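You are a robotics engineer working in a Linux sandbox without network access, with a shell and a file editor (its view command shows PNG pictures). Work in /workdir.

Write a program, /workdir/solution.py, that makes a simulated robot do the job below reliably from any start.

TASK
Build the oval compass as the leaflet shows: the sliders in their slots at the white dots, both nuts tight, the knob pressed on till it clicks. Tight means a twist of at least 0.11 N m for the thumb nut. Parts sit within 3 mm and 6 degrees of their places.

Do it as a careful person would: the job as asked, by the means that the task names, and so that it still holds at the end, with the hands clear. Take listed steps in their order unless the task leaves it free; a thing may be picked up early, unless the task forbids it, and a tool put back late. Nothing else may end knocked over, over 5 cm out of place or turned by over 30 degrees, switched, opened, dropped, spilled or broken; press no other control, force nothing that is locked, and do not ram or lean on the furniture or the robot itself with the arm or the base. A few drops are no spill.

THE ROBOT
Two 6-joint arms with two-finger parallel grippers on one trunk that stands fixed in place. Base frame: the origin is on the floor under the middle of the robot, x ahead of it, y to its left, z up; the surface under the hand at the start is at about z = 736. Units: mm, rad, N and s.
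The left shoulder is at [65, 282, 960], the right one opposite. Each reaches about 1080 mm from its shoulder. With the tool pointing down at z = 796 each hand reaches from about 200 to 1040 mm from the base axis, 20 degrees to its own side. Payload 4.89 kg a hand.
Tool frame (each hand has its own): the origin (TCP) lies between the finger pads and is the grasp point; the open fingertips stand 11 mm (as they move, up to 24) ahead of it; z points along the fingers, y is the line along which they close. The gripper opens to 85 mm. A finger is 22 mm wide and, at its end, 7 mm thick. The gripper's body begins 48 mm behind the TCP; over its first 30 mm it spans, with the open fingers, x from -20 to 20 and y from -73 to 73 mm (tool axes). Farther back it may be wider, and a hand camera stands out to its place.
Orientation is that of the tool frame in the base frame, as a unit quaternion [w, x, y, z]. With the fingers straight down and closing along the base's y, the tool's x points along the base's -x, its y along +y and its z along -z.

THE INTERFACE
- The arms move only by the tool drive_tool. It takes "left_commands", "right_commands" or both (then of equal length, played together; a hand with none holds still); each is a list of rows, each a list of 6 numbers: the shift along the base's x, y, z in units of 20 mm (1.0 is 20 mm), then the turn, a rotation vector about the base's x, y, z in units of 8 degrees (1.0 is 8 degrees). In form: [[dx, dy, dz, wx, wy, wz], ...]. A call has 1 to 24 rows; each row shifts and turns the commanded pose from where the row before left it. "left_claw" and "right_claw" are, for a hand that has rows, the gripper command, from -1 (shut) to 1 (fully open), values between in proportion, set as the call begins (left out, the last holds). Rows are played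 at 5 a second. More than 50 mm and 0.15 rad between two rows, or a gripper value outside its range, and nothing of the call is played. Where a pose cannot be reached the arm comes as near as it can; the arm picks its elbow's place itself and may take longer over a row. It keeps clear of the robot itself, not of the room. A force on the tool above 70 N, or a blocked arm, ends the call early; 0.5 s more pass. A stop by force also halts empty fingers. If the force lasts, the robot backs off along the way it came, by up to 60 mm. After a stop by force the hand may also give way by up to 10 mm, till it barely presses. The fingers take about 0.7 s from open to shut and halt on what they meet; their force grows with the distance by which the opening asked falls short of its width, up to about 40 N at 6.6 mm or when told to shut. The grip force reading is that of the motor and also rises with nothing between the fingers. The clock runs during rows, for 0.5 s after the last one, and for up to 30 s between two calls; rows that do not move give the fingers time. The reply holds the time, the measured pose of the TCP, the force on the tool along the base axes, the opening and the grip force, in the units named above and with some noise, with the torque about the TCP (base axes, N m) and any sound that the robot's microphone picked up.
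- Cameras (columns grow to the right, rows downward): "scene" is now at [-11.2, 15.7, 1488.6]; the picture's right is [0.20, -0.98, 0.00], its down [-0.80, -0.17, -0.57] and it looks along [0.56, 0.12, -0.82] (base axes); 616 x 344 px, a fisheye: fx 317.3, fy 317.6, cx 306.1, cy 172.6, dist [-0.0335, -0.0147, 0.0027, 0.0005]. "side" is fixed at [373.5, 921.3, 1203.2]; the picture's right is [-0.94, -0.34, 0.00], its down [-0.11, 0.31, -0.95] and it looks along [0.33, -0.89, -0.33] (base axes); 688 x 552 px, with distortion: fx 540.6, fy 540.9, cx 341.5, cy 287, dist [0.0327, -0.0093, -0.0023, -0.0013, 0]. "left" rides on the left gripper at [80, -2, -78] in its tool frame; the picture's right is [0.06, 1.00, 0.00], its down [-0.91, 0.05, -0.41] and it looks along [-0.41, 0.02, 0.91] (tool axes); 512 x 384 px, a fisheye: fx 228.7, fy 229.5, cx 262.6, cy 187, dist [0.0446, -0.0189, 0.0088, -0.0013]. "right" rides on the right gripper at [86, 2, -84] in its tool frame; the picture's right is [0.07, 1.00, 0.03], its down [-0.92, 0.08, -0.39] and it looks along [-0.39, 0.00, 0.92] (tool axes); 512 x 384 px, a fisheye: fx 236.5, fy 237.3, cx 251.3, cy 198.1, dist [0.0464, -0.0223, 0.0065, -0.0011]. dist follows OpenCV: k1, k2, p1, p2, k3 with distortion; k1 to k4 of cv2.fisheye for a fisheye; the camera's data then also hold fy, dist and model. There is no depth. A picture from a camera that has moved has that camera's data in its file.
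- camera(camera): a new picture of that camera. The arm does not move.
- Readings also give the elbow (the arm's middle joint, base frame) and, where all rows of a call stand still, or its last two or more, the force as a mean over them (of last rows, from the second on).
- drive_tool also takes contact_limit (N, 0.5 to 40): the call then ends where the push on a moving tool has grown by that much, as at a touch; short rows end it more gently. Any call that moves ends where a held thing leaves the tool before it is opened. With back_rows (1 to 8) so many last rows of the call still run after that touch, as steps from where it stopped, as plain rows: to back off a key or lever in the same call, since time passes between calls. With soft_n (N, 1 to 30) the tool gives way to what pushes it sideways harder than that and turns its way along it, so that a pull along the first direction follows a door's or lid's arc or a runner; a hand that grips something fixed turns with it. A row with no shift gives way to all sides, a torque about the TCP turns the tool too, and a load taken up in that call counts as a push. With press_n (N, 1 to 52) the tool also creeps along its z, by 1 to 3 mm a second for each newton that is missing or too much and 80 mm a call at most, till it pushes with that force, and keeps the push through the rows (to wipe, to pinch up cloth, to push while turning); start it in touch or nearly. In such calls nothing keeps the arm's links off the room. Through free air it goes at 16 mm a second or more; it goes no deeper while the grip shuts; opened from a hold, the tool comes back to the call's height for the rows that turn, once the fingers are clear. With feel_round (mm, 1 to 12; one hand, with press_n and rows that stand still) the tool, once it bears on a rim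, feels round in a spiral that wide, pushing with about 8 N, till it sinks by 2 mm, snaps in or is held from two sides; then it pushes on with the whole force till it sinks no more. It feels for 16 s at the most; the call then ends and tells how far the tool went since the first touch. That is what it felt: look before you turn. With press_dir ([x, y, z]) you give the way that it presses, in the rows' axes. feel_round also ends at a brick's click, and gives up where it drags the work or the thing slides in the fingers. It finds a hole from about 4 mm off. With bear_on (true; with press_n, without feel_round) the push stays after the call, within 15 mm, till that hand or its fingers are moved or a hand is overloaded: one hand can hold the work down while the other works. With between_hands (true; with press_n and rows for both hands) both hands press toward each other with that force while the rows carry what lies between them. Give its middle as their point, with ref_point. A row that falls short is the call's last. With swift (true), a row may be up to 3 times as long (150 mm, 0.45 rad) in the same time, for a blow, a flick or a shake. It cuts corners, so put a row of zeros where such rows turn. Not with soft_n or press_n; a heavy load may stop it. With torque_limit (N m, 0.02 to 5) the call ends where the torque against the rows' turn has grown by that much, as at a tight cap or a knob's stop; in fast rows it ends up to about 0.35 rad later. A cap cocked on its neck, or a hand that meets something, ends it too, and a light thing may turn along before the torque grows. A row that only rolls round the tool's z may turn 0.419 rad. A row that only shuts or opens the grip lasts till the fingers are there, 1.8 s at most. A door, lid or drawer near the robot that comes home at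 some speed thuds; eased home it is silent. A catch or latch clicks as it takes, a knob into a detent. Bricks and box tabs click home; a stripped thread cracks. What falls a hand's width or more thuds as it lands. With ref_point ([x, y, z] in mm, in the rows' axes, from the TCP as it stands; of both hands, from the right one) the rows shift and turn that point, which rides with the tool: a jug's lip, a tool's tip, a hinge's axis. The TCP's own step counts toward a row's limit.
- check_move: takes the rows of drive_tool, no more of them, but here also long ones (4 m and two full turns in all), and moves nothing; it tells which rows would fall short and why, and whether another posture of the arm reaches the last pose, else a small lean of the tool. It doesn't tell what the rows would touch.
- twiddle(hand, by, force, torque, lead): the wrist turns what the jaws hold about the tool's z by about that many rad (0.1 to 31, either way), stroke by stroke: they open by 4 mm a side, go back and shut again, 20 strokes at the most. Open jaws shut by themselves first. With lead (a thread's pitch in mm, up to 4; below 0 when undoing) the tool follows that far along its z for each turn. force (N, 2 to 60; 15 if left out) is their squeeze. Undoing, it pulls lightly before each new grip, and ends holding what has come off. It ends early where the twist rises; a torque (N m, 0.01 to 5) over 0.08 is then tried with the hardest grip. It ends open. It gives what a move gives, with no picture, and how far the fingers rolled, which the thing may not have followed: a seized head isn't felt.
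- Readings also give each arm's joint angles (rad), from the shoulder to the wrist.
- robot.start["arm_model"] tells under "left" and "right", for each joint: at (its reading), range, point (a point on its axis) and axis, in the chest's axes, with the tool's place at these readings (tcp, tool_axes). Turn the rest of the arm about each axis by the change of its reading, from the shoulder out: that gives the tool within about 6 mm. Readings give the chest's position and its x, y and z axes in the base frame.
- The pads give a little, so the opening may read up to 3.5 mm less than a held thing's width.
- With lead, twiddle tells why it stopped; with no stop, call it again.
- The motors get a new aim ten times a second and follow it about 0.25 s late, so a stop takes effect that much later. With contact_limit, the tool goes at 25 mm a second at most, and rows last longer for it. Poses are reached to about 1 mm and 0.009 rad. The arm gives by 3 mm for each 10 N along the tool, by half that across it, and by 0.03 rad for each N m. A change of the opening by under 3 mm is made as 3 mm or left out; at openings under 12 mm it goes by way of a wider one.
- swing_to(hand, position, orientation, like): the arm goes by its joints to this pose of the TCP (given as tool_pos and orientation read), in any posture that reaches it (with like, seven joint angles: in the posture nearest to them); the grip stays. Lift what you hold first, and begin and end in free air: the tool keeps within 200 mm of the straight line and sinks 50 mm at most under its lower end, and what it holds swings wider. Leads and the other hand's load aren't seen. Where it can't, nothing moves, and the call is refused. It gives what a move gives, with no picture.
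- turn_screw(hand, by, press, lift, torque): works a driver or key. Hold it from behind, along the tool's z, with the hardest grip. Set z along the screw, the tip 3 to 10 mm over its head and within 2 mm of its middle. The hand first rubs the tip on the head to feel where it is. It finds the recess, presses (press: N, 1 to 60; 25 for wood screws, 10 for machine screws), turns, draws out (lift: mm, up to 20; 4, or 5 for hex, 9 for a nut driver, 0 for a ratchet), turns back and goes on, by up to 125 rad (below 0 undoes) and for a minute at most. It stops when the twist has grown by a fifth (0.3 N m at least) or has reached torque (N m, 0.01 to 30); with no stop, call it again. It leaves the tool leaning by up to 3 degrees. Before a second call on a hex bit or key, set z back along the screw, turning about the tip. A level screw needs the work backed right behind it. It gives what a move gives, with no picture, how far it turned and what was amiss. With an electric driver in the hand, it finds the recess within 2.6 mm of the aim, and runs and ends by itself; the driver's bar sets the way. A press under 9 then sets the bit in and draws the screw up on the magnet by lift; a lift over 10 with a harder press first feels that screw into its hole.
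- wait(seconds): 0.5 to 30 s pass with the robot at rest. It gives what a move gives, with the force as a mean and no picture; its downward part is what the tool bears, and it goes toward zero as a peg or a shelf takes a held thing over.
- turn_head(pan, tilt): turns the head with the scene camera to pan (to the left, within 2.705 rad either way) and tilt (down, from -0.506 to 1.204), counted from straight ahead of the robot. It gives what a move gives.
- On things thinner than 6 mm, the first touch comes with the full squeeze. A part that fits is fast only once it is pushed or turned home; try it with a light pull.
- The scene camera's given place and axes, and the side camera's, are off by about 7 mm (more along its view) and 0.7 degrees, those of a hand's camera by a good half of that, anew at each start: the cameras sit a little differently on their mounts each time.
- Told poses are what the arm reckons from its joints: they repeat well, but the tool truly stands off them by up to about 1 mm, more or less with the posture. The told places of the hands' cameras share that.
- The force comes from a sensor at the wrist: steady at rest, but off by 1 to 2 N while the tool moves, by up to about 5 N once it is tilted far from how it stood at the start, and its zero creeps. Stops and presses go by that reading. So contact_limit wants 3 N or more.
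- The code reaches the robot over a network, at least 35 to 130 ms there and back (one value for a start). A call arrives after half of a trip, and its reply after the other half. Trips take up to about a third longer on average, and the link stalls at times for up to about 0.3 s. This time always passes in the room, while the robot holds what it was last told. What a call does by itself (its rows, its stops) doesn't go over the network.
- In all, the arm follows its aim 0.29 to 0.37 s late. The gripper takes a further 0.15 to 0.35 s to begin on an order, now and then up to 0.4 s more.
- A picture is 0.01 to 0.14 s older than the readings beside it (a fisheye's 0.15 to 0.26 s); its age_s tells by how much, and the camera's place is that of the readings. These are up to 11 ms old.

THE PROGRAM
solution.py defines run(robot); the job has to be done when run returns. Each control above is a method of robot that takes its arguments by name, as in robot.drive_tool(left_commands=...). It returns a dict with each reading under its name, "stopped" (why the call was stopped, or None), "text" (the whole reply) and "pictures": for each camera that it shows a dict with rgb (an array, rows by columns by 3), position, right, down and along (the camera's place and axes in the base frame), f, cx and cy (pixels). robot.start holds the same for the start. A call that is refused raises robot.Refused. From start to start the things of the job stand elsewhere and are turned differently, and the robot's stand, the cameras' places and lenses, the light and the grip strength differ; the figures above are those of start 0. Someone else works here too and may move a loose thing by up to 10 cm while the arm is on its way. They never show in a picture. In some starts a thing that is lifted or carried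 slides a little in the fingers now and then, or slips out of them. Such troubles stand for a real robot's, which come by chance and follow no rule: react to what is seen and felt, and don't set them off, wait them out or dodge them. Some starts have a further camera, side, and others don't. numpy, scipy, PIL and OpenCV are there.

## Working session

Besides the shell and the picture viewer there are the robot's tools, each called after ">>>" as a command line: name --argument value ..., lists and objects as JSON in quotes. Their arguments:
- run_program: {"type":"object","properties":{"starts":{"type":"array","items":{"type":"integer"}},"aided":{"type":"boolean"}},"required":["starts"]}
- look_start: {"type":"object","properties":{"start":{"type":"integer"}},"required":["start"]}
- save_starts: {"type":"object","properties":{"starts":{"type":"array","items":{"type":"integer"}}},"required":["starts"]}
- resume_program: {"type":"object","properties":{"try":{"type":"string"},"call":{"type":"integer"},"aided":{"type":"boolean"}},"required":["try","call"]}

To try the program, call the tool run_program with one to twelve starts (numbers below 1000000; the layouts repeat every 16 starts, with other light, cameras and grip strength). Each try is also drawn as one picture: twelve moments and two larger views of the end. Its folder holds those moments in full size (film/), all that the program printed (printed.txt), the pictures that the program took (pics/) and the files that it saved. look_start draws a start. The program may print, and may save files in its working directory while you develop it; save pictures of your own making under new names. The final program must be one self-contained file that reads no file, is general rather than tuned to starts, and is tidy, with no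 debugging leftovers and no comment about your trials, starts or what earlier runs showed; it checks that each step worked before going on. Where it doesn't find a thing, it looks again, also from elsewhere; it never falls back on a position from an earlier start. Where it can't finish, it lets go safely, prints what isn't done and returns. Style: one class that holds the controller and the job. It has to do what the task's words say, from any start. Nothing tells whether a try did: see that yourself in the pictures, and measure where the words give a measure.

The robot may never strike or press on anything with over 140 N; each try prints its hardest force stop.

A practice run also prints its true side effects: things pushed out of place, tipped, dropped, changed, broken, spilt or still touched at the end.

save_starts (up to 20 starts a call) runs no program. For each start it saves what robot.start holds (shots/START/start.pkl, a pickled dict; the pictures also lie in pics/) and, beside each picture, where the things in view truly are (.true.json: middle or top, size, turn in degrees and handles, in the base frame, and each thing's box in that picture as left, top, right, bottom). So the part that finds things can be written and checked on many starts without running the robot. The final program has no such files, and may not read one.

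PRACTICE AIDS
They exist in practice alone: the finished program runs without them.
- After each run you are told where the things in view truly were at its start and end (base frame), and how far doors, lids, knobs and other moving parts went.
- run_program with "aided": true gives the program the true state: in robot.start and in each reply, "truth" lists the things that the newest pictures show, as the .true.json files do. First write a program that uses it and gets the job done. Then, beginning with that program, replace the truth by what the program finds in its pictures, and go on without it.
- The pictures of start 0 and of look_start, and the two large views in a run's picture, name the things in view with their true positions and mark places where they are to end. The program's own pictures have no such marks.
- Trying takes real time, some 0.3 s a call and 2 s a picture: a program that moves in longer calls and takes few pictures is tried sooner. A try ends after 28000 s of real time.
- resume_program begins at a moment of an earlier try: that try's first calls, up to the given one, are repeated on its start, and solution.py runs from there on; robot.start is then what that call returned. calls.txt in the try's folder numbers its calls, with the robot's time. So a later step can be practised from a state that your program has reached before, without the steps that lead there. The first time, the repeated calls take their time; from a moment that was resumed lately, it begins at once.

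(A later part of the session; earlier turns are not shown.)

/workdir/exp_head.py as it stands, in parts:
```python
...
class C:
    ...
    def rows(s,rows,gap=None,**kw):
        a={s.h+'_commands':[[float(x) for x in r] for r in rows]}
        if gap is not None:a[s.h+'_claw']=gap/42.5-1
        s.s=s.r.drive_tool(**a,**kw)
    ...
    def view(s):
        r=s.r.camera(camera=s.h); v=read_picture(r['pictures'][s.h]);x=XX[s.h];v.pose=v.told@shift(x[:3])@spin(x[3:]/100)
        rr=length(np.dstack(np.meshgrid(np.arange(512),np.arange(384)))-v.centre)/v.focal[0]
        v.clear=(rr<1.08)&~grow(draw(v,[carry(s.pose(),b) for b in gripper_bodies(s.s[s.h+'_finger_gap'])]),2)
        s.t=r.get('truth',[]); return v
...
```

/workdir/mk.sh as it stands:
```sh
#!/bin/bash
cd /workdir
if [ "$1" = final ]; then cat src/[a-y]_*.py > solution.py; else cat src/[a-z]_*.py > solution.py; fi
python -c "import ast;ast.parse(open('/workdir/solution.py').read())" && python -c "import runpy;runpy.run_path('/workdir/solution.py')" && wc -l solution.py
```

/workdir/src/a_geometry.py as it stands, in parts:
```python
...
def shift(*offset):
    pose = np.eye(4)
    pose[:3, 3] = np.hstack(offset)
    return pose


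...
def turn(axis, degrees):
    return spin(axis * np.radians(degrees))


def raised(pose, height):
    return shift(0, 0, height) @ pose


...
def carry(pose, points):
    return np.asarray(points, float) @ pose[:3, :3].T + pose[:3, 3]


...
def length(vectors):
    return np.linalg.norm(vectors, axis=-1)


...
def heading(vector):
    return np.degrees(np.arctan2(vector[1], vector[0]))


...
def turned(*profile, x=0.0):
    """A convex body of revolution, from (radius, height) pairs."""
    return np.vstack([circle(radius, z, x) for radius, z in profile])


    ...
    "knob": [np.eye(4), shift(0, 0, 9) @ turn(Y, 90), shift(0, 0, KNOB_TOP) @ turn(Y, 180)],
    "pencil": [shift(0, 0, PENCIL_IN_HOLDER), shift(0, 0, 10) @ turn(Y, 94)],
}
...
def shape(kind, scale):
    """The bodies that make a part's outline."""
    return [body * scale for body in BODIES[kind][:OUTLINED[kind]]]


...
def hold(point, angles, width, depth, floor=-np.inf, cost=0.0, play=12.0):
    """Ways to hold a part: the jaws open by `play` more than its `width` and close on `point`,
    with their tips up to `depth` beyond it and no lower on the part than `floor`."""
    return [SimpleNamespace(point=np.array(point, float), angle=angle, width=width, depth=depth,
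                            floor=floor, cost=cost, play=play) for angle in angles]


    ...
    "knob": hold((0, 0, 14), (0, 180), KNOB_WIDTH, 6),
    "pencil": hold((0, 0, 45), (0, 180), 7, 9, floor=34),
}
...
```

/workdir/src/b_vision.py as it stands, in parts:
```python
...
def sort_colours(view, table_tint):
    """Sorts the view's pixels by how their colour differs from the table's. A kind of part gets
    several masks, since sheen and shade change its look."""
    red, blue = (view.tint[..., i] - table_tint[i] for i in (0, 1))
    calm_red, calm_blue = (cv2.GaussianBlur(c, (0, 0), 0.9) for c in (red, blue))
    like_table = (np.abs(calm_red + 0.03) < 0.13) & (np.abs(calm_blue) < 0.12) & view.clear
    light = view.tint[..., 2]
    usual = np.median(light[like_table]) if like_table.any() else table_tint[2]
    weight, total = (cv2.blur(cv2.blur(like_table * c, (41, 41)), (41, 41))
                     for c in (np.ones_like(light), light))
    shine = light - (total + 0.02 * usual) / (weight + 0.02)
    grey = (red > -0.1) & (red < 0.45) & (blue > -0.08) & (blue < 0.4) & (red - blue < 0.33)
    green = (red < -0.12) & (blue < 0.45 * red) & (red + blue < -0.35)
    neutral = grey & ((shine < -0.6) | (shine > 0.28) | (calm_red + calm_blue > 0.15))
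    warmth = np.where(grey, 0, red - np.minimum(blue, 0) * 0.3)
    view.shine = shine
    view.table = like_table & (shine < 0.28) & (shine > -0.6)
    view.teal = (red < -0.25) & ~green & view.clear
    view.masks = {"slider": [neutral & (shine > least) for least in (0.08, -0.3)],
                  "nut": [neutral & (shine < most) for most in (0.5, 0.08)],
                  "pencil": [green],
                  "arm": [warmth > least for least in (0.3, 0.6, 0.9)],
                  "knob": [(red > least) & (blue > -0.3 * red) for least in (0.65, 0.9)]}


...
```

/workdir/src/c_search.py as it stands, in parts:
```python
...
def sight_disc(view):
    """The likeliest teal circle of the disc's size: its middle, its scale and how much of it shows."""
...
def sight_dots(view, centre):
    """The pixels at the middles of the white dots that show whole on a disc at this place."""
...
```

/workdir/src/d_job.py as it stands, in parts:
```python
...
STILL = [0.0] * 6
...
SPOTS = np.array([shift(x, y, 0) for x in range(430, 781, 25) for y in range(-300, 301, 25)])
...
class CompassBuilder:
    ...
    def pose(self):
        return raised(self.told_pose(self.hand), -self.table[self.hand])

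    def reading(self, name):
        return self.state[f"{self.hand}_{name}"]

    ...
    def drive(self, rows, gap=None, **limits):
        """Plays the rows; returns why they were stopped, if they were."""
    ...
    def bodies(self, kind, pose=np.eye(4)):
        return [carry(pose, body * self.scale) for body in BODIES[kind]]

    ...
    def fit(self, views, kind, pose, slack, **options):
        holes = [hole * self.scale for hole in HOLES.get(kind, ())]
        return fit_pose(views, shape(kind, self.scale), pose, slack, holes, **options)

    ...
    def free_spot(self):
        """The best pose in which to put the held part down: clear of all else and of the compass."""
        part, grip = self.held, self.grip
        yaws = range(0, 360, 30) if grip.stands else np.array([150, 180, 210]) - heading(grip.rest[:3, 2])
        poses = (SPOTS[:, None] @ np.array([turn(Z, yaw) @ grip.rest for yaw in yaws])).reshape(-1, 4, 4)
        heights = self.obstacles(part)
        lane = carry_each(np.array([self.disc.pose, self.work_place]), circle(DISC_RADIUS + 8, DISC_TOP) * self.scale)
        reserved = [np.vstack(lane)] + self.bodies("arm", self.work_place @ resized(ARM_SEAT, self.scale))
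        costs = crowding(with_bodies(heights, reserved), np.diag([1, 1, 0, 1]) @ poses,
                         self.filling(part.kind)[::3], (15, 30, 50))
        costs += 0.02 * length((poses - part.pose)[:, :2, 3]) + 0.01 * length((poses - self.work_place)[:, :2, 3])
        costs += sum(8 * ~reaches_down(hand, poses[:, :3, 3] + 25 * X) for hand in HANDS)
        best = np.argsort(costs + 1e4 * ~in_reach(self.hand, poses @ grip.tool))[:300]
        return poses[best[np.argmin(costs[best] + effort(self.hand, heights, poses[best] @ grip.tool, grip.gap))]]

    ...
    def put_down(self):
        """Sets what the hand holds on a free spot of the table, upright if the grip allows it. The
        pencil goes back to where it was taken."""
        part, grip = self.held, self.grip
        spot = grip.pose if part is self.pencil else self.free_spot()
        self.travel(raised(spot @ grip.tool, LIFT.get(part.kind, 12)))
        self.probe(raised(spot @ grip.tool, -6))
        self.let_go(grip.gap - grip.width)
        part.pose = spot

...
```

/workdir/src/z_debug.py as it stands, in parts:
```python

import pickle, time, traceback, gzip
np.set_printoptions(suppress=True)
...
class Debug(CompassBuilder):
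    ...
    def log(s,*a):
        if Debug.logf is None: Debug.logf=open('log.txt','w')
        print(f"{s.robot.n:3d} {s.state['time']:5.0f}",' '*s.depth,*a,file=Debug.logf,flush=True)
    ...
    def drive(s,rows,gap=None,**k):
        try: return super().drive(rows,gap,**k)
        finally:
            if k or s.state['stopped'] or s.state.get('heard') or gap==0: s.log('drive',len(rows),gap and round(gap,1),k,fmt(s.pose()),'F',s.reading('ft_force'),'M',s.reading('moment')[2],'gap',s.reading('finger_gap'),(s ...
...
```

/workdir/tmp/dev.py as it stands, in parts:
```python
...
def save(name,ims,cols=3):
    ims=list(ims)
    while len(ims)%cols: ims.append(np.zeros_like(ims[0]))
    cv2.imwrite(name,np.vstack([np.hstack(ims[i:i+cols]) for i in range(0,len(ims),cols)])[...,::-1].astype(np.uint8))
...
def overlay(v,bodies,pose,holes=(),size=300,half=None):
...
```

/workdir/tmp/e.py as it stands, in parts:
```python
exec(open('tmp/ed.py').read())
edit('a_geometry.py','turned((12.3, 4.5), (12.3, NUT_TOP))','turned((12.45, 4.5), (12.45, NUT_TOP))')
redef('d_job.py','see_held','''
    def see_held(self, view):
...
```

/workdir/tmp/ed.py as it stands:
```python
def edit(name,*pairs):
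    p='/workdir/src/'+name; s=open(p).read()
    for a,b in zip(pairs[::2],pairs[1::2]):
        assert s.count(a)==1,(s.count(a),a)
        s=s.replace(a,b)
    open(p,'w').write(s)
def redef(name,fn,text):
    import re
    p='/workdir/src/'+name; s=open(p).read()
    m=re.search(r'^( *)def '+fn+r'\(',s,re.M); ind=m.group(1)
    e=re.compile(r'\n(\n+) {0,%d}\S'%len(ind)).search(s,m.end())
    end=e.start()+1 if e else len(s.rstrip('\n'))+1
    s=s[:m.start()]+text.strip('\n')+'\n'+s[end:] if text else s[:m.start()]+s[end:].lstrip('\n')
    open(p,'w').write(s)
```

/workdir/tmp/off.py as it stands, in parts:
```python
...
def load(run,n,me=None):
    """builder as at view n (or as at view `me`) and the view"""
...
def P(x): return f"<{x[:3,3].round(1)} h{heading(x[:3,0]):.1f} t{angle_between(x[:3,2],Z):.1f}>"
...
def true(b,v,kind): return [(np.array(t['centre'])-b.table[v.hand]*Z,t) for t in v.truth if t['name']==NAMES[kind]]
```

```bash
cd /workdir; python - <<'E'
exec(open('/workdir/tmp/ed.py').read())
edit('b_vision.py','''    green = (red < -0.12) & (blue < 0.45 * red) & (red + blue < -0.35)
''','''    greens = [(red < -0.12) & (blue < hue * red) & (red + blue < -0.35) for hue in (0.25, 0.5)]
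''','''(red < -0.25) & ~green & view.clear''','''(red < np.clip(0.4 * blue, 0, 0.1) - 0.25) & ~greens[0] & view.clear''',
'''"pencil": [green],''','''"pencil": greens,''',
'''[(red > least) & (blue > -0.3 * red) for least in (0.65, 0.9)]}''','''[(red > 0.65) & (blue > -0.3 * red), (red > 0.9) & (blue > -0.55 * red)]}''')
E
cat tmp/t4.py | head -30; ./mk.sh
```

```text
# survey evaluation
exec(open('tmp/off.py').read())
import time
ims=[]
for run in sorted(sum((glob.glob('runs/'+a) for a in sys.argv[1:]),[])):
    run=run[5:]; views=[]
    cal=lambda m:any(m['dots_used'].values()) if 'dots_used' in m else m['calibrated']
    me=next((n for n in range(17,nviews(run)) if cal(raw(run,n)['me'])),None)
    if me is None: continue
    for n in range(8): b,v=load(run,n,me); views.append(v)
    for p in b.parts[1:]: p.pose=None
    txt=''
    for kind in AREA:
        b.take_stock(views,kind)
        ts=sum((true(b,v,kind) for v in views),[])
        found=[s for v in views for s in sightings(v,kind,b.scale)]
        d=lambda p:min([length((p-t[0])[:2]) for t in ts],default=999)
        good=[s.score for s in found if d(s.place)<25]; bad=[s.score for s in found if d(s.place)>=25]
        txt+=f" | {kind[:3]} "+','.join('None' if p.pose is None else f'{d(b.middle(p)):.0f}' for p in b.parts if p.kind==kind)+f" +{max(good,default=0):.2f} -{max(bad,default=0):.2f}"
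    disc = max(map(sight_disc, views), key=lambda found: found.score)
    b.heights=heights_seen(views,b.placed(b.parts)+b.bodies('disc',shift(disc.place)))
    t=time.time(); w=b.best_work_place(); hs=[p for p in b.movable() if b.in_the_way(p,w[None])[0]]
    print(run,txt,P(w),[p.kind for p in hs],f'{time.time()-t:.1f}s')
    im=np.dstack([np.clip(np.sqrt(b.heights)*14,0,255)]*3); z=np.zeros_like(b.heights)
    im[with_bodies(z,b.bodies('disc',w)+b.bodies('arm',w@resized(ARM_SEAT,b.scale)))>0]+=(0,90,0)
    im[with_bodies(z,b.placed(b.parts))>0]=(0,150,255); im[with_bodies(z,b.placed(hs))>0]=(255,0,0)
    im=cv2.resize(im.clip(0,255)[::-1,::-1],None,fx=1.25,fy=1.25).astype(np.uint8); cv2.putText(im,run[9:],(4,20),0,0.7,(255,0,0),2); ims.append(im)
save('tmp/o.png',ims,4)
1769 solution.py
```

>>> run_program --starts '[25,110,112,14,101,107,109,22]' --aided true

```text
start 25: the program ran to its end; ended at 817 s after 352 calls; force stops 0; side effects: none; picture: runs/029_start25/film.png
truly, at the start (base frame, mm): slotted disc middle [499.0, 215.0, 752.0], turned 152.0 degrees; stud slider middle [671.0, 161.0, 758.0], turned -10.0 degrees; stud slider middle [797.0, 106.0, 758.0], turned 165.0 degrees; drawing arm middle [852.0, 235.0, 753.0], turned -70.0 degrees; collared pencil middle [844.0, 54.0, 795.0], turned -71.0 degrees; thumb nut middle [524.0, 69.0, 751.0], turned -105.0 degrees; thumb nut middle [705.0, 3.0, 751.0], turned -104.0 degrees; guide knob middle [640.0, 218.0, 753.0], turned 5.0 degrees; arm rest middle [662.0, 413.0, 753.0], turned -82.0 degrees; set case middle [685.0, -339.0, 750.0], turned -84.0 degrees; stem cap middle [553.0, 575.0, 772.0], turned -88.0 degrees; stem cap middle [597.0, 577.0, 772.0], turned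 -88.0 degrees; stem cap middle [552.0, 611.0, 772.0], turned -88.0 degrees; stem cap middle [596.0, 613.0, 772.0], turned -88.0 degrees; set case middle [694.0, -426.0, 750.0], turned -84.0 degrees; case lid middle [866.0, -301.0, 752.0], turned -85.0 degrees
truly, at the end (base frame, mm): slotted disc middle [524.0, 244.0, 752.0], turned 153.0 degrees; stud slider middle [541.0, 278.0, 766.0], turned 62.0 degrees; stud slider middle [499.0, 256.0, 766.0], turned -27.0 degrees; drawing arm middle [479.0, 246.0, 768.0], turned -152.0 degrees; collared pencil middle [418.0, 214.0, 781.0], turned 179.0 degrees; thumb nut middle [541.0, 278.0, 773.0], turned 180.0 degrees; thumb nut middle [499.0, 256.0, 773.0], turned -151.0 degrees; guide knob middle [464.0, 238.0, 777.0], turned -125.0 degrees; stem cap middle [553.0, 575.0, 772.0], turned -88.0 degrees; stem cap middle [552.0, 611.0, 772.0], turned -88.0 degrees; stem cap middle [597.0, 577.0, 772.0], turned -88.0 degrees; stem cap middle [596.0, 613.0, 772.0], turned -88.0 degrees; peg block middle [574.0, 612.0, 757.0], turned -88.0 degrees; arm rest middle [662.0, 413.0, 753.0], turned -82.0 degrees; set case middle [694.0, -426.0, 750.0], turned -84.0 degrees; set case middle [685.0, -339.0, 750.0], turned -84.0 degrees
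The compass is built.
views 71 real 538 cpu 25

start 110: the program ran to its end; ended at 1019 s after 461 calls; force stops 0; side effects: none; picture: runs/029_start110/film.png
truly, at the start (base frame, mm): slotted disc middle [583.0, 25.0, 754.0], turned -14.0 degrees; stud slider middle [664.0, -72.0, 760.0], turned 120.0 degrees; stud slider middle [718.0, -104.0, 760.0], turned 63.0 degrees; drawing arm middle [877.0, -11.0, 754.0], turned -1.0 degrees; collared pencil middle [915.0, -150.0, 798.0], turned -62.0 degrees; thumb nut middle [789.0, -125.0, 753.0], turned 100.0 degrees; thumb nut middle [633.0, -127.0, 753.0], turned 60.0 degrees; guide knob middle [735.0, 24.0, 758.0], turned -68.0 degrees; stem cap middle [713.0, 425.0, 773.0], turned -125.0 degrees; arm rest middle [803.0, 227.0, 755.0], turned -108.0 degrees; stem cap middle [677.0, 450.0, 773.0], turned -125.0 degrees; stem cap middle [733.0, 454.0, 773.0], turned -125.0 degrees; stem cap middle [697.0, 480.0, 773.0], turned -125.0 degrees; lead tube middle [865.0, 376.0, 788.0], turned -75.0 degrees; set case middle [654.0, -465.0, 751.0], turned -100.0 degrees; peg block middle [715.0, 467.0, 758.0], turned -125.0 degrees
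truly, at the end (base frame, mm): slotted disc middle [583.0, 20.0, 754.0], turned -3.0 degrees; stud slider middle [613.0, 18.0, 768.0], turned 176.0 degrees; stud slider middle [581.0, -21.0, 768.0], turned 87.0 degrees; drawing arm middle [627.0, 35.0, 770.0], turned 50.0 degrees; collared pencil middle [875.0, -57.0, 753.0], turned -118.0 degrees; thumb nut middle [581.0, -21.0, 775.0], turned -105.0 degrees; thumb nut middle [613.0, 18.0, 775.0], turned -153.0 degrees; guide knob middle [638.0, 48.0, 780.0], turned -51.0 degrees; set case middle [649.0, -576.0, 751.0], turned -85.0 degrees; stem cap middle [677.0, 450.0, 773.0], turned -125.0 degrees; set case middle [654.0, -465.0, 751.0], turned -100.0 degrees; stem cap middle [697.0, 480.0, 773.0], turned -125.0 degrees; stem cap middle [718.0, 509.0, 773.0], turned -125.0 degrees; stem cap middle [713.0, 425.0, 773.0], turned -125.0 degrees; peg block middle [715.0, 467.0, 758.0], turned -125.0 degrees; stem cap middle [733.0, 454.0, 773.0], turned -125.0 degrees
pencil: the pencil left the fingers
pencil: the jaws did not close on the pencil
pencil: the jaws did not close on the pencil
pencil: the jaws did not close on the pencil
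pencil: the jaws did not close on the pencil
pencil: the jaws did not close on the pencil
pencil: the jaws did not close on the pencil
Not done: pencil
views 97 real 653 cpu 36

start 112: the program ran to its end; ended at 915 s after 402 calls; force stops 0; side effects: none; picture: runs/029_start112/film.png
truly, at the start (base frame, mm): slotted disc middle [915.0, 199.0, 744.0], turned -2.0 degrees; stud slider middle [778.0, 159.0, 751.0], turned -134.0 degrees; stud slider middle [506.0, 56.0, 751.0], turned 107.0 degrees; drawing arm middle [604.0, 100.0, 745.0], turned -100.0 degrees; collared pencil middle [904.0, 25.0, 792.0], turned -118.0 degrees; thumb nut middle [817.0, -25.0, 743.0], turned 115.0 degrees; thumb nut middle [631.0, -87.0, 743.0], turned -121.0 degrees; guide knob middle [686.0, 127.0, 745.0], turned -164.0 degrees; stem cap middle [719.0, 476.0, 762.0], turned -87.0 degrees; arm rest middle [786.0, 323.0, 744.0], turned -80.0 degrees; stem cap middle [763.0, 478.0, 762.0], turned -87.0 degrees; stem cap middle [717.0, 512.0, 762.0], turned -87.0 degrees; stem cap middle [761.0, 514.0, 762.0], turned -87.0 degrees; peg block middle [739.0, 513.0, 747.0], turned -87.0 degrees; stem cap middle [715.0, 548.0, 762.0], turned -87.0 degrees; lead tube middle [853.0, 479.0, 778.0], turned -85.0 degrees
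truly, at the end (base frame, mm): slotted disc middle [708.0, 47.0, 744.0], turned 67.0 degrees; stud slider middle [748.0, 30.0, 759.0], turned 157.0 degrees; stud slider middle [721.0, 77.0, 759.0], turned 68.0 degrees; drawing arm middle [708.0, 97.0, 762.0], turned 121.0 degrees; collared pencil middle [669.0, 163.0, 776.0], turned -111.0 degrees; thumb nut middle [748.0, 30.0, 768.0], turned -115.0 degrees; thumb nut middle [721.0, 77.0, 767.0], turned 8.0 degrees; guide knob middle [699.0, 113.0, 772.0], turned 136.0 degrees; stem cap middle [715.0, 548.0, 762.0], turned -87.0 degrees; stem cap middle [717.0, 512.0, 762.0], turned -87.0 degrees; stem cap middle [719.0, 476.0, 762.0], turned -87.0 degrees; set case middle [717.0, -488.0, 740.0], turned -89.0 degrees; peg block middle [739.0, 513.0, 747.0], turned -87.0 degrees; stem cap middle [759.0, 550.0, 762.0], turned -87.0 degrees; stem cap middle [761.0, 514.0, 762.0], turned -87.0 degrees; stem cap middle [763.0, 478.0, 762.0], turned -87.0 degrees
The compass is built.
views 74 real 608 cpu 29

start 14: the program ran to its end; ended at 859 s after 381 calls; force stops 0; side effects: none; picture: runs/029_start14/film.png
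truly, at the start (base frame, mm): slotted disc middle [583.0, 26.0, 754.0], turned -14.0 degrees; stud slider middle [664.0, -72.0, 760.0], turned 120.0 degrees; stud slider middle [718.0, -104.0, 760.0], turned 63.0 degrees; drawing arm middle [877.0, -10.0, 754.0], turned -1.0 degrees; collared pencil middle [915.0, -150.0, 798.0], turned -62.0 degrees; thumb nut middle [789.0, -124.0, 753.0], turned 100.0 degrees; thumb nut middle [633.0, -126.0, 753.0], turned 60.0 degrees; guide knob middle [735.0, 25.0, 758.0], turned -68.0 degrees; set case middle [654.0, -465.0, 751.0], turned -100.0 degrees; set case middle [649.0, -576.0, 751.0], turned -85.0 degrees; case lid middle [870.0, -508.0, 753.0], turned -81.0 degrees; arm rest middle [803.0, 228.0, 755.0], turned -108.0 degrees; stem cap middle [713.0, 425.0, 773.0], turned -125.0 degrees; stem cap middle [676.0, 450.0, 773.0], turned -125.0 degrees; stem cap middle [733.0, 455.0, 773.0], turned -125.0 degrees; stem cap middle [697.0, 480.0, 773.0], turned -125.0 degrees
truly, at the end (base frame, mm): slotted disc middle [578.0, 26.0, 754.0], turned -6.0 degrees; stud slider middle [608.0, 23.0, 768.0], turned 174.0 degrees; stud slider middle [574.0, -14.0, 768.0], turned 84.0 degrees; drawing arm middle [624.0, 39.0, 770.0], turned 46.0 degrees; collared pencil middle [674.0, 91.0, 784.0], turned -29.0 degrees; thumb nut middle [574.0, -14.0, 775.0], turned -107.0 degrees; thumb nut middle [608.0, 23.0, 775.0], turned -149.0 degrees; guide knob middle [636.0, 52.0, 780.0], turned -46.0 degrees; set case middle [649.0, -576.0, 751.0], turned -85.0 degrees; set case middle [654.0, -465.0, 751.0], turned -100.0 degrees; stem cap middle [676.0, 450.0, 773.0], turned -125.0 degrees; stem cap middle [697.0, 480.0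, 773.0], turned -125.0 degrees; stem cap middle [718.0, 509.0, 773.0], turned -125.0 degrees; stem cap middle [713.0, 425.0, 773.0], turned -125.0 degrees; peg block middle [715.0, 467.0, 758.0], turned -125.0 degrees; stem cap middle [733.0, 455.0, 773.0], turned -125.0 degrees
The compass is built.
views 70 real 564 cpu 26

start 101: the program ran to its end; ended at 996 s after 464 calls; force stops 0; side effects: none; picture: runs/029_start101/film.png
truly, at the start (base frame, mm): slotted disc middle [708.0, 170.0, 747.0], turned 75.0 degrees; stud slider middle [675.0, -106.0, 754.0], turned 128.0 degrees; stud slider middle [536.0, -68.0, 754.0], turned -170.0 degrees; drawing arm middle [892.0, 179.0, 748.0], turned -90.0 degrees; collared pencil middle [844.0, -90.0, 791.0], turned -107.0 degrees; thumb nut middle [852.0, 47.0, 746.0], turned 0.0 degrees; thumb nut middle [708.0, -32.0, 746.0], turned -162.0 degrees; guide knob middle [865.0, -1.0, 748.0], turned 77.0 degrees; stem cap middle [626.0, 458.0, 767.0], turned -40.0 degrees; stem cap middle [598.0, 481.0, 767.0], turned -40.0 degrees; set case middle [698.0, -433.0, 745.0], turned -70.0 degrees; stem cap middle [571.0, 505.0, 767.0], turned -40.0 degrees; stem cap middle [654.0, 492.0, 767.0], turned -40.0 degrees; stem cap middle [627.0, 515.0, 767.0], turned -40.0 degrees; peg block middle [612.0, 498.0, 752.0], turned -40.0 degrees; arm rest middle [744.0, 351.0, 748.0], turned -101.0 degrees
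truly, at the end (base frame, mm): slotted disc middle [635.0, 123.0, 747.0], turned 80.0 degrees; stud slider middle [673.0, 116.0, 761.0], turned 170.0 degrees; stud slider middle [640.0, 151.0, 761.0], turned -103.0 degrees; drawing arm middle [625.0, 168.0, 764.0], turned 132.0 degrees; collared pencil middle [577.0, 220.0, 777.0], turned -78.0 degrees; thumb nut middle [640.0, 151.0, 769.0], turned 31.0 degrees; thumb nut middle [673.0, 116.0, 769.0], turned -180.0 degrees; guide knob middle [613.0, 181.0, 773.0], turned 41.0 degrees; stem cap middle [571.0, 505.0, 767.0], turned -40.0 degrees; stem cap middle [599.0, 538.0, 767.0], turned -40.0 degrees; stem cap middle [598.0, 481.0, 767.0], turned -40.0 degrees; stem cap middle [627.0, 515.0, 767.0], turned -40.0 degrees; stem cap middle [626.0, 458.0, 767.0], turned -40.0 degrees; peg block middle [612.0, 498.0, 752.0], turned -40.0 degrees; stem cap middle [654.0, 492.0, 767.0], turned -40.0 degrees; set case middle [698.0, -433.0, 745.0], turned -70.0 degrees
disc: the views of the disc's dots do not agree
pencil: the pencil does not sit in the fingers as it was taken
The compass is built.
views 95 real 643 cpu 29

start 107: the program ran to its end; ended at 821 s after 368 calls; force stops 0; side effects: none; picture: runs/029_start107/film.png
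truly, at the start (base frame, mm): slotted disc middle [814.0, 137.0, 749.0], turned -135.0 degrees; stud slider middle [774.0, -172.0, 755.0], turned -129.0 degrees; stud slider middle [588.0, -128.0, 755.0], turned 103.0 degrees; drawing arm middle [769.0, -5.0, 754.0], turned -92.0 degrees; collared pencil middle [938.0, -41.0, 796.0], turned -109.0 degrees; thumb nut middle [730.0, -16.0, 748.0], turned -155.0 degrees; thumb nut middle [843.0, -72.0, 748.0], turned -149.0 degrees; guide knob middle [584.0, 19.0, 750.0], turned 52.0 degrees; stem cap middle [627.0, 476.0, 767.0], turned -123.0 degrees; stem cap middle [647.0, 506.0, 767.0], turned -123.0 degrees; stem cap middle [590.0, 500.0, 767.0], turned -123.0 degrees; lead tube middle [776.0, 482.0, 778.0], turned -31.0 degrees; arm rest middle [802.0, 364.0, 749.0], turned -93.0 degrees; lead tube middle [813.0, 460.0, 778.0], turned -31.0 degrees; stem cap middle [610.0, 530.0, 767.0], turned -123.0 degrees; stem cap middle [666.0, 536.0, 767.0], turned -123.0 degrees
truly, at the end (base frame, mm): slotted disc middle [653.0, 127.0, 749.0], turned -131.0 degrees; stud slider middle [620.0, 155.0, 764.0], turned 139.0 degrees; stud slider middle [632.0, 103.0, 764.0], turned 48.0 degrees; drawing arm middle [636.0, 79.0, 766.0], turned -77.0 degrees; collared pencil middle [654.0, 5.0, 781.0], turned -94.0 degrees; thumb nut middle [620.0, 155.0, 772.0], turned 179.0 degrees; thumb nut middle [632.0, 103.0, 772.0], turned 176.0 degrees; guide knob middle [641.0, 61.0, 776.0], turned 33.0 degrees; stem cap middle [590.0, 500.0, 767.0], turned -123.0 degrees; stem cap middle [610.0, 530.0, 767.0], turned -123.0 degrees; stem cap middle [630.0, 560.0, 767.0], turned -123.0 degrees; stem cap middle [627.0,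 476.0, 767.0], turned -123.0 degrees; stem cap middle [647.0, 506.0, 767.0], turned -123.0 degrees; peg block middle [628.0, 518.0, 752.0], turned -123.0 degrees; stem cap middle [666.0, 536.0, 767.0], turned -123.0 degrees; set case middle [756.0, -512.0, 745.0], turned -84.0 degrees
The compass is built.
views 72 real 548 cpu 27

start 109: the program ran to its end; ended at 1049 s after 475 calls; force stops 0; side effects: none; picture: runs/029_start109/film.png
truly, at the start (base frame, mm): slotted disc middle [762.0, 190.0, 753.0], turned -39.0 degrees; stud slider middle [601.0, 20.0, 760.0], turned -4.0 degrees; stud slider middle [761.0, -82.0, 760.0], turned -89.0 degrees; drawing arm middle [847.0, 231.0, 765.0], turned -2.0 degrees; collared pencil middle [881.0, -13.0, 800.0], turned -83.0 degrees; thumb nut middle [953.0, 149.0, 752.0], turned -89.0 degrees; thumb nut middle [800.0, -133.0, 752.0], turned -13.0 degrees; guide knob middle [782.0, 33.0, 754.0], turned -4.0 degrees; set case middle [811.0, -345.0, 750.0], turned -91.0 degrees
truly, at the end (base frame, mm): slotted disc middle [651.0, 125.0, 753.0], turned -64.0 degrees; stud slider middle [665.0, 96.0, 768.0], turned 113.0 degrees; stud slider middle [614.0, 107.0, 768.0], turned -154.0 degrees; drawing arm middle [687.0, 92.0, 770.0], turned -12.0 degrees; collared pencil middle [761.0, 77.0, 784.0], turned -65.0 degrees; thumb nut middle [665.0, 96.0, 776.0], turned -6.0 degrees; thumb nut middle [614.0, 107.0, 776.0], turned 118.0 degrees; guide knob middle [705.0, 88.0, 780.0], turned -38.0 degrees; stem cap middle [716.0, 512.0, 772.0], turned -61.0 degrees; peg block middle [718.0, 554.0, 757.0], turned -61.0 degrees; stem cap middle [738.0, 565.0, 772.0], turned -61.0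 degrees; stem cap middle [755.0, 533.0, 772.0], turned -61.0 degrees; set case middle [792.0, -455.0, 750.0], turned -82.0 degrees
disc: the jaws did not close on the arm
arm: the arm does not sit in the fingers as it was taken
knob: the knob left the fingers
knob: the knob left the fingers
The compass is built.
views 90 real 671 cpu 33

start 22: the program ran to its end; ended at 842 s after 377 calls; force stops 0; side effects: none; picture: runs/029_start22/film.png
truly, at the start (base frame, mm): slotted disc middle [811.0, 50.0, 755.0], turned -11.0 degrees; stud slider middle [571.0, -112.0, 761.0], turned 165.0 degrees; stud slider middle [629.0, -62.0, 761.0], turned -48.0 degrees; drawing arm middle [856.0, 54.0, 772.0], turned 7.0 degrees; collared pencil middle [866.0, -135.0, 803.0], turned -109.0 degrees; thumb nut middle [688.0, -79.0, 754.0], turned 180.0 degrees; thumb nut middle [711.0, -137.0, 754.0], turned 169.0 degrees; guide knob middle [700.0, 4.0, 756.0], turned -11.0 degrees; set case middle [680.0, -486.0, 751.0], turned -89.0 degrees; stem cap middle [598.0, 446.0, 773.0], turned -97.0 degrees; set case middle [682.0, -573.0, 751.0], turned -89.0 degrees; stem cap middle [642.0, 441.0, 773.0], turned -97.0 degrees; arm rest middle [777.0, 290.0, 755.0], turned -109.0 degrees; stem cap middle [603.0, 482.0, 773.0], turned -97.0 degrees; stem cap middle [646.0, 476.0, 773.0], turned -97.0 degrees; case lid middle [881.0, -476.0, 754.0], turned -106.0 degrees
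truly, at the end (base frame, mm): slotted disc middle [657.0, 51.0, 755.0], turned -12.0 degrees; stud slider middle [648.0, 9.0, 770.0], turned -101.0 degrees; stud slider middle [689.0, 45.0, 770.0], turned -14.0 degrees; drawing arm middle [706.0, 61.0, 773.0], turned 42.0 degrees; collared pencil middle [763.0, 114.0, 787.0], turned -93.0 degrees; thumb nut middle [689.0, 45.0, 778.0], turned 68.0 degrees; thumb nut middle [648.0, 9.0, 778.0], turned 61.0 degrees; guide knob middle [720.0, 73.0, 783.0], turned 23.0 degrees; stem cap middle [607.0, 518.0, 773.0], turned -97.0 degrees; stem cap middle [603.0, 482.0, 773.0], turned -97.0 degrees; stem cap middle [598.0, 446.0, 773.0], turned -97.0 degrees; stem cap middle [651.0, 512.0, 773.0], turned -97.0 degrees; stem cap middle [646.0, 476.0, 773.0], turned -97.0 degrees; peg block middle [624.0, 479.0, 758.0], turned -97.0 degrees; stem cap middle [642.0, 441.0, 773.0], turned -97.0 degrees; set case middle [682.0, -573.0, 751.0], turned -89.0 degrees
The compass is built.
views 73 real 554 cpu 28
```

```bash
cd /workdir; awk '/fit_knob/{f=1} f' runs/029_start110/log.txt | grep -Ev " fit |sight_part|probe" | sed -E 's/ +/ /g; s/the force on the tool changed by.*/TOUCH/' | cut -c1-230 | head -32
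```

```text
308 682 fit_knob () -> None 
310 686 snap v61 right <[926.9 -68.5 200.3] h-171.7 t157.7>
312 688 snap v62 right <[ 962.6 -143.8 154.8] h-171.8 t163.8>
312 688 measure (pencil, (v61, v62), (sight(0.71 [ 914. -151. 69.]), sight(0.70 [ 914. -151. 69.]))) -> True pencil <[ 914.3 -150.7 14.4] h-161.7 t0.0> ERR [-0.7 -0.7 0.3] true yaw -62.0 tilt 0
312 688 choose_grip (pencil, <[672.4 89.8 1.2] h50.2 t0.0>) -> (right, grip(lean 12 cost 11.9 direct True at [ 1.8 0. 36.5])) 
314 696 drive 19 None {'contact_limit': 4} <[ 911.4 -151.5 75.5] h-176.5 t167.9> F [0.2, -0.3, -0.1] M 0.05 gap 18.8 
315 698 drive 2 0 {} <[ 911.4 -151.5 75.5] h-176.5 t167.9> F [0.4, -0.3, -0.2] M 0.03 gap 6.4 
315 698 grasp (pencil, grip(lean 12 cost 11.9 direct True at [ 2. 0. 37.6])) -> None 
317 704 drive 26 None {} <[773.7 -12. 71.4] h152.1 t176.8> F [0.5, -0.6, -0.7] M 0.0 gap 0.0 stopped in row 17 (right hand): the held thing left the tool; the comm 
317 704 fit_pencil () RAISED the pencil left the fingers
319 708 recover () -> None 
321 711 snap v63 right <[786.6 87.7 175.3] h-159.3 t165.0>
323 714 snap v64 right <[946.6 -53. 92.9] h-166.1 t163.8>
323 714 measure (pencil, (v63, v64), (sight(0.56 [899. -65. 6.]), sight(0.68 [896. -64. 6.]))) -> True pencil <[846.3 -41.5 9.9] h155.5 t94.0> ERR [-0.3 -1.1 0.3] true yaw -115.0 tilt 96
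323 714 choose_grip (pencil, <[672.4 89.8 1.2] h50.2 t0.0>) -> (right, grip(lean 115 cost 150.9 direct False at [ 1.3 0. 45.4])) 
325 721 drive 9 None {'contact_limit': 4} <[879.5 -57.2 27.9] h155.5 t159.1> F [0.7, -0.9, 0.5] M 0.06 gap 18.8 
326 722 drive 2 0 {} <[879.4 -57.2 28. ] h155.4 t159.1> F [0.4, -0.8, 0.2] M 0.05 gap 6.4 
326 722 grasp (pencil, grip(lean 115 cost 150.9 direct False at [ 1.2 0. 45.4])) -> None 
329 731 drive 21 None {'contact_limit': 4} <[880. -56.4 28.1] h155.8 t159.1> F [0.5, -0.5, 1.2] M 0.03 gap 6.4 stopped in row 20 (right hand): TOUCH
331 735 put_down () -> None 
333 738 snap v65 right <[899.4 19.1 137.3] h-166.1 t157.1>
335 741 snap v66 right <[943.5 -52. 93.2] h-165.8 t164.0>
335 741 measure (pencil, (v65, v66), (sight(0.67 [896. -65. 6.]), sight(0.74 [894. -65. 6.]))) -> True pencil <[844.1 -41.8 9.9] h155.6 t94.0> ERR [-0.6 -0.4 0.3] true yaw -118.0 tilt 96
335 741 choose_grip (pencil, <[672.4 89.8 1.2] h50.2 t0.0>) -> (right, grip(lean 115 cost 150.9 direct False at [ 1.3 0. 45.4])) 
337 747 drive 9 None {'contact_limit': 4} <[877.3 -56.6 27.7] h155.6 t159.0> F [0.7, -0.3, 0.1] M 0.04 gap 18.8 
338 749 drive 2 0 {} <[877.3 -56.6 27.7] h155.6 t159.0> F [0.8, -0.5, 0.1] M 0.04 gap 15.7 
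338 749 grasp (pencil, grip(lean 115 cost 150.9 direct False at [ 1.3 0. 45.4])) RAISED the jaws did not close on the pencil
338 749 fit_pencil () RAISED the jaws did not close on the pencil
340 752 recover () -> None 
342 755 snap v67 right <[897.9 18.8 137.4] h-166.1 t157.4>
344 758 snap v68 right <[943. -53.5 93.3] h-165.6 t164.1>
344 758 measure (pencil, (v67, v68), (sight(0.65 [896. -65. 6.]), sight(0.74 [893. -65. 6.]))) -> True pencil <[843.9 -42.1 9.9] h155.7 t94.0> ERR [ 0.3 -0.6 0.3] true yaw -118.0 tilt 96
```

```bash
cd /workdir; python - <<'E'
exec(open('/workdir/tmp/ed.py').read())
edit('a_geometry.py','hold((0, 0, 45), (0, 180), 7, 9, floor=34)','hold((0, 0, 53), (0, 180), 7, 17, floor=35)',
'shift(0, 0, 10) @ turn(Y, 94)','shift(0, 0, 10.7) @ turn(Y, 95.5)')
edit('d_job.py','''        yaws = range(0, 360, 30) if grip.stands else np.array([150, 180, 210]) - heading(grip.rest[:3, 2])
        poses = (SPOTS[:, None] @ np.array([turn(Z, yaw) @ grip.rest for yaw in yaws])).reshape(-1, 4, 4)
''','''        rest = shift(-grip.pose[:2, 3], 0) @ grip.pose if part is self.pencil else grip.rest
        yaws = range(0, 360, 30) if rest[2, 2] > 0.9 else np.array([150, 180, 210]) - heading(rest[:3, 2])
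        poses = (SPOTS[:, None] @ [turn(Z, yaw) @ rest for yaw in yaws]).reshape(-1, 4, 4)
''','''        pencil goes back to where it was taken."""''','''        pencil goes back into its holder if it came from there."""''',
'''spot = grip.pose if part is self.pencil else self.free_spot()''','''spot = grip.pose if part is self.pencil and grip.pose[2, 2] > 0.9 else self.free_spot()''')
edit('z_debug.py','''        try: return super().drive(rows,gap,**k)
''','''        try:
            if CHAOS and s.held and s.held.kind in CHAOS and not k and len(rows)>9:
                if not hasattr(Debug,'rng'): Debug.rng=np.random.default_rng(int(abs(s.robot.start['pictures']['left']['f'])*1000)); Debug.done=[]
                if not any(p is s.held for p in Debug.done) and Debug.rng.random()<0.6:
                    Debug.done.append(s.held); i=int(Debug.rng.integers(len(rows)//3,len(rows)-3)); print('CHAOS',s.held.kind,s.robot.n)
                    super().drive(rows[:i]); super().drive(rows[i:i+4],s.reading('finger_gap')+5); super().drive([STILL]*2,0); rows=rows[i+4:]+[STILL]
            return super().drive(rows,gap,**k)
''','''import pickle,''','''CHAOS=()
import pickle,''')
E
grep -E "RAISED" runs/029_start101/log.txt runs/029_start109/log.txt | sed -E 's/ +/ /g' | cut -c1-170; grep -B3 "see_held.*RAISED" runs/029_start101/log.txt runs/029_start109/log.txt -h | sed -E 's/ +/ /g' | cut -c1-170
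```

```text
runs/029_start101/log.txt: 36 70 calibrate (left) RAISED the views of the disc's dots do not agree
runs/029_start101/log.txt: 36 70 survey () RAISED the views of the disc's dots do not agree
runs/029_start101/log.txt: 36 70 lay_out_disc () RAISED the views of the disc's dots do not agree
runs/029_start101/log.txt:435 924 see_held (v89) RAISED the pencil does not sit in the fingers as it was taken
runs/029_start101/log.txt:435 924 fit_pencil () RAISED the pencil does not sit in the fingers as it was taken
runs/029_start109/log.txt: 43 89 grasp (arm, grip(lean 0 cost 2.7 direct False at [-10.4 0. 1.3])) RAISED the jaws did not close on the arm
runs/029_start109/log.txt: 43 89 set_aside (arm) RAISED the jaws did not close on the arm
runs/029_start109/log.txt: 43 89 lay_out_disc () RAISED the jaws did not close on the arm
runs/029_start109/log.txt:171 366 see_held (v51) RAISED the arm does not sit in the fingers as it was taken
runs/029_start109/log.txt:171 366 fit_arm () RAISED the arm does not sit in the fingers as it was taken
runs/029_start109/log.txt:396 872 put_down () RAISED the knob left the fingers
runs/029_start109/log.txt:396 872 fit_knob () RAISED the knob left the fingers
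runs/029_start109/log.txt:419 918 fit_knob () RAISED the knob left the fingers
435 924 see_arm (v89) -> True arm <[625.1 167.4 16.3] h131.9 t0.2> ERR [ 0.1 -0.6 -0.2] true yaw 132.0 tilt 1(0.43, 0.25)
435 924 fit ((v89), pencil, <[640.4 240.7 29. ] h-138.4 t0.3>, (1, 1, 8, 0, 6, 0.50)) -> (<[640.4 240.7 29. ] h-138.4 t0.3>, 0.00) 
435 924 fit ((v89), pencil, <[640.4 240.7 29. ] h-138.4 t0.3>, (1, 1, 8, 0, 6, 0.50)) -> (<[640.4 240.7 29. ] h-138.4 t0.3>, 0.00) 
435 924 see_held (v89) RAISED the pencil does not sit in the fingers as it was taken
--
171 366 see_disc (v51) -> True disc <[654. 124.7 -0. ] h-68.4 t0.0> ERR [ 0. -0.3 0.3] true yaw -68.0 tilt 0
171 366 fit ((v51), arm, <[589.7 127. 54.7] h-16.3 t0.1>, (1, 1, 8, 0, 6, 0.50)) -> (<[589.8 126.9 55.6] h-16.3 t0.6>, 0.26) 
171 366 fit ((v51), arm, <[589.7 127. 54.7] h-16.3 t0.1>, (1, 1, 8, 0, 6, 0.50)) -> (<[590.2 126.9 53.5] h-16.5 t3.5>, 0.35) 
171 366 see_held (v51) RAISED the arm does not sit in the fingers as it was taken
```

```bash
cd /workdir; cat > tmp/t9.py <<'E'
exec(open('/workdir/tmp/off.py').read())
ims=[]
for run,n in (('029_start101',89),('029_start109',51)):
    b,v=load(run,n); p=b.held
    ims.append(overlay(v,shape(p.kind,b.scale),p.pose,size=450,half=150)); print(P(p.pose),true(b,v,p.kind),P(b.pose()))
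save('tmp/o.png',ims,2)
vs=[];ims=[]
for n in range(8,17):
    b,v=load('029_start101',n); vs.append(v)
    d=sight_disc(v); dots=sight_dots(v,d.place)
    print(n,round(d.score,2),d.place.round(),len(dots))
E
python tmp/t9.py;  tmp/lg 029_start109 36 52
```

```text
<[640.4 240.7  29. ] h-138.4 t0.3> [(array([640.        , 242.        ,  66.84333989]), {'name': 'collared pencil', 'centre': [640.0, 242.0, 806.0], 'size': [16.0, 16.0, 75.0], 'yaw': -80.0, 'tilt': 0, 'foot_top_z': [769.0, 844.0]})] <[640.  240.8  87.4] h-138.4 t179.7>
<[589.7 127.   54.7] h-16.3 t0.1> [(array([553.        , 138.        ,  63.02389562]), {'name': 'drawing arm', 'centre': [553.0, 138.0, 808.0], 'size': [175.0, 23.0, 18.0], 'yaw': 164.0, 'tilt': 0, 'foot_top_z': [799.0, 817.0]})] <[579.5 130.   80.1] h-16.3 t179.9>
8 1.21 [710. 174.   0.] 4
9 1.25 [654. 210.   0.] 4
10 1.26 [633. 224.   0.] 4
11 1.12 [631. 222.   0.] 4
12 1.23 [631. 220.   0.] 4
13 1.24 [628. 220.   0.] 4
14 1.14 [625. 219.   0.] 4
15 1.24 [624. 220.   0.] 4
16 1.23 [622. 223.   0.] 4
 36 69 see_disc (v16) -> True disc <[761.9 189.3 0.] h-39.0 t0.0> ERR [-0.1 -0.7 1.1] true yaw -39.0 tilt 0
 36 69 calibrate (left) -> None [3.03 1.65 0.54] [-0.05 -0.17 -0.5] table 745.76 k 1.0363 
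 36 69 survey () -> None 
 36 69 best_work_place () -> <[655. 125. 0.] h-69.0 t0.0> 
 40 79 measure (arm, (v17, v18), (sight(0.85 [843. 232. 9.]), sight(0.85 [842. 233. 9.]))) -> True arm <[846.1 230.3 11.2] h-2.3 t7.5> ERR [0.1 -1.3 0.7] true yaw -2.0 ti
 40 79 choose_grip (arm, None) -> (left, grip(lean 0 cost 2.7 direct False at [-10.4 0. 1.3])) 
 42 87 drive 10 c4 <[839. 228.7 37.7] h178.0 t172.4> F [0.7, -0.1, 0.5] M 0.03 gap 34.7 
 42 87 probe (<[838.6 228.9 37.4] h177.7 t172.5>, 3.00) -> 0.54 
 43 89 drive 2 0 {} <[839.3 228.3 40.5] h178.0 t172.4> F [-0.5, 0.0, 6.0] M 0.01 gap 0.0 
 43 89 grasp (arm, grip(lean 0 cost 2.7 direct False at [-10.4 0. 1.3])) RAISED the jaws did not close on the arm
 43 89 set_aside (arm) RAISED the jaws did not close on the arm
 43 89 lay_out_disc () RAISED the jaws did not close on the arm
 45 92 recover () -> None 
 45 92 best_work_place () -> <[655. 125. 0.] h-69.0 t0.0> 
 50 104 measure (arm, (v19, v20), (sight(0.87 [845. 237. 9.]), sight(0.86 [844. 233. 9.]))) -> True arm <[847.8 234.8 10.3] h-7.8 t6.8> ERR [-0.1 -0.1 0.9] true yaw -8.0 
 50 104 choose_grip (arm, None) -> (left, grip(lean 0 cost 2.8 direct False at [-25.9 0. 1.3])) 
 52 112 drive 9 c4 <[825.3 238.9 38.3] h172.4 t173.2> F [0.5, 0.3, 0.5] M 0.01 gap 34.7 
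 52 112 probe (<[825.3 238.5 38.5] h172.2 t173.2>, 3.00) -> 0.44 
```

View /workdir/tmp/o.png

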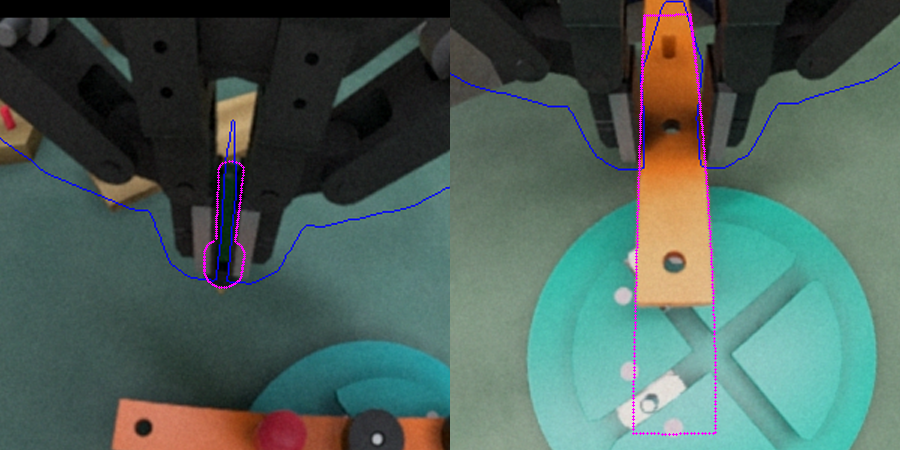

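```bash
cd /workdir; python - <<'E'
exec(open('/workdir/tmp/ed.py').read())
redef('d_job.py','see_held','''
    def see_held(self, view):
        """Measures how the part sits between the fingers, where it may have slid or turned. They
        can hide all of the pencil."""
        part, pivot = self.held, self.pose() @ shift(0, 0, 20)
        slack = (1, 1, 8, 0, 1.5 if part.kind in ("nut", "knob") else 6, 15 if part.kind == "slider" else 0.5)
        fits = [self.fit([view], part.kind, raised(part.pose, -slid), slack, pivot=pivot, reaches=reaches)
                for slid, reaches in ((0, (4, 2, 2)), (0, (12, 9, 6, 4, 2, 2)), (9, (12, 9, 6, 4, 2, 2)))]
        pose, match = max(fits, key=lambda fit: fit[1] + 0.08 * (fit is fits[0]))
        if match > 0.6:
            part.pose, self.grip.tool = pose, inv(pose) @ self.pose()
        elif not self.retrying and part is not self.pencil:
            raise RuntimeError(f"the {part.kind} does not sit in the fingers as it was taken")
''')
E
cat > tmp/t6.py <<'E'
exec(open('tmp/off.py').read())
import re
for run in sorted(sum((glob.glob('runs/'+a) for a in sys.argv[1:]),[])):
    txt=''
    for n in re.findall(r'see_held \(v(\d+)',open(run+'/log.txt').read()):
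        b,v=load(run[5:],int(n)); part=b.held; b.retrying=False
        ts=true(b,v,part.kind)
        if not ts: continue
        c=np.vstack(b.bodies(part.kind)); mid=(c.min(0)*(1,1,0)+c.max(0))/2
        t=min(ts,key=lambda t:length(t[0]-carry(part.pose,mid)))[0]
        e0=carry(part.pose,mid)-t
        try: b.see_held(v); e=carry(part.pose,mid)-t; r=f'{length(e[:2]):.1f}/{e[2]:.0f}'
        except RuntimeError: r='RAISE'
        txt+=f" {n}{part.kind[0]}:"+(f"[{length(e0):.0f}]" if length(e0)>2.5 else '')+r
    print(run[5:],txt)
E
python tmp/t6.py '029*' '026*' '024_start7'; sed -i 's/^CHAOS=.*/CHAOS=("slider","arm","nut","knob","pencil")/' src/z_debug.py; ./mk.sh
```

```text
024_start7  41s:0.2/1 46s:0.9/-1 50a:0.1/-1 57a:0.6/-2 61n:0.4/-1 68n:0.5/-1 74k:0.9/-2 79p:0.7/-1
026_start34  41s:1.0/1 45s:0.5/-1 49a:0.2/1 53n:1.2/1 57n:0.5/1 65k:0.6/-1 70p:0.8/2
026_start35  39s:1.2/1 43s:1.4/2 47a:1.2/1 51n:1.1/1 55n:1.0/1 61k:2.4/-1 66p:[3]2.7/-1
026_start36  41s:1.1/1 48s:0.4/2 54a:0.9/1 58n:0.8/1 62n:0.7/1 70k:0.5/-1 129p:0.7/0
026_start37  45s:0.5/0 49s:[14]3.9/-7 52s:0.4/0 63a:0.3/1 68n:0.8/1 73n:0.2/1 83k:0.6/-1 88p:1.1/1
026_start38  43s:0.8/-0 47s:0.7/1 51a:0.4/-0 56n:0.5/1 61n:0.3/0 66k:0.7/-1 71p:0.2/1
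026_start41  39s:[12]1.0/2 44s:0.3/2 48a:0.3/0 52n:0.9/1 57n:0.4/1 64k:0.6/0 69p:0.8/-1
026_start42  39s:0.9/1 43s:0.7/-0 47a:0.9/-0 52n:1.0/-0 56n:0.6/-0 62k:0.2/-0 67p:0.9/-1
026_start43  41s:1.1/0 46s:0.9/-0 51a:0.7/1 55n:1.7/0 59n:0.9/-0 66k:0.9/-1 71p:1.1/0
026_start46  37s:0.2/1 41s:0.5/0 46a:0.6/1 50n:0.7/1 55n:0.4/1 60k:0.9/0 65p:1.4/0
026_start47  59s:0.4/1 63s:0.7/1 71a:0.3/1 76n:0.6/1 81n:0.2/0 87k:0.3/0 93p:0.3/0
029_start101  56s:0.3/0 61s:0.5/-0 66a:0.3/1 70n:1.4/0 75n:1.2/1 84k:0.4/-0 89p:1.2/-5 92p:0.8/-1
029_start107  41s:0.5/1 45s:0.4/1 49a:0.5/1 53n:0.2/1 57n:0.3/1 64k:0.6/-1 69p:1.3/2
029_start109  43s:0.5/1 47s:0.3/1 51a:[38]RAISE 60a:0.3/0 64n:0.6/0 71n:0.5/1 82k:0.9/-0 87p:0.5/1
029_start110  37s:0.5/1 41s:0.4/1 45a:0.1/1 49n:0.6/1 53n:1.3/2 58k:1.0/-1
029_start112  43s:0.6/1 47s:0.7/1 51a:0.6/1 56n:0.5/1 60n:0.5/2 65k:0.5/-0 71p:1.7/-1
029_start14  37s:0.4/-0 41s:0.4/0 46a:0.8/-1 50n:0.2/1 55n:0.7/1 61k:1.5/-0 66p:0.8/-0
029_start22  43s:0.2/-1 47s:0.4/-0 51a:0.4/-0 55n:1.0/1 60n:0.3/1 65k:0.2/-0 70p:0.3/0
029_start25  40s:0.6/0 44s:0.8/0 48a:1.0/0 52n:0.8/-1 56n:0.3/0 63k:0.8/-1 68p:0.5/-2
1778 solution.py
```

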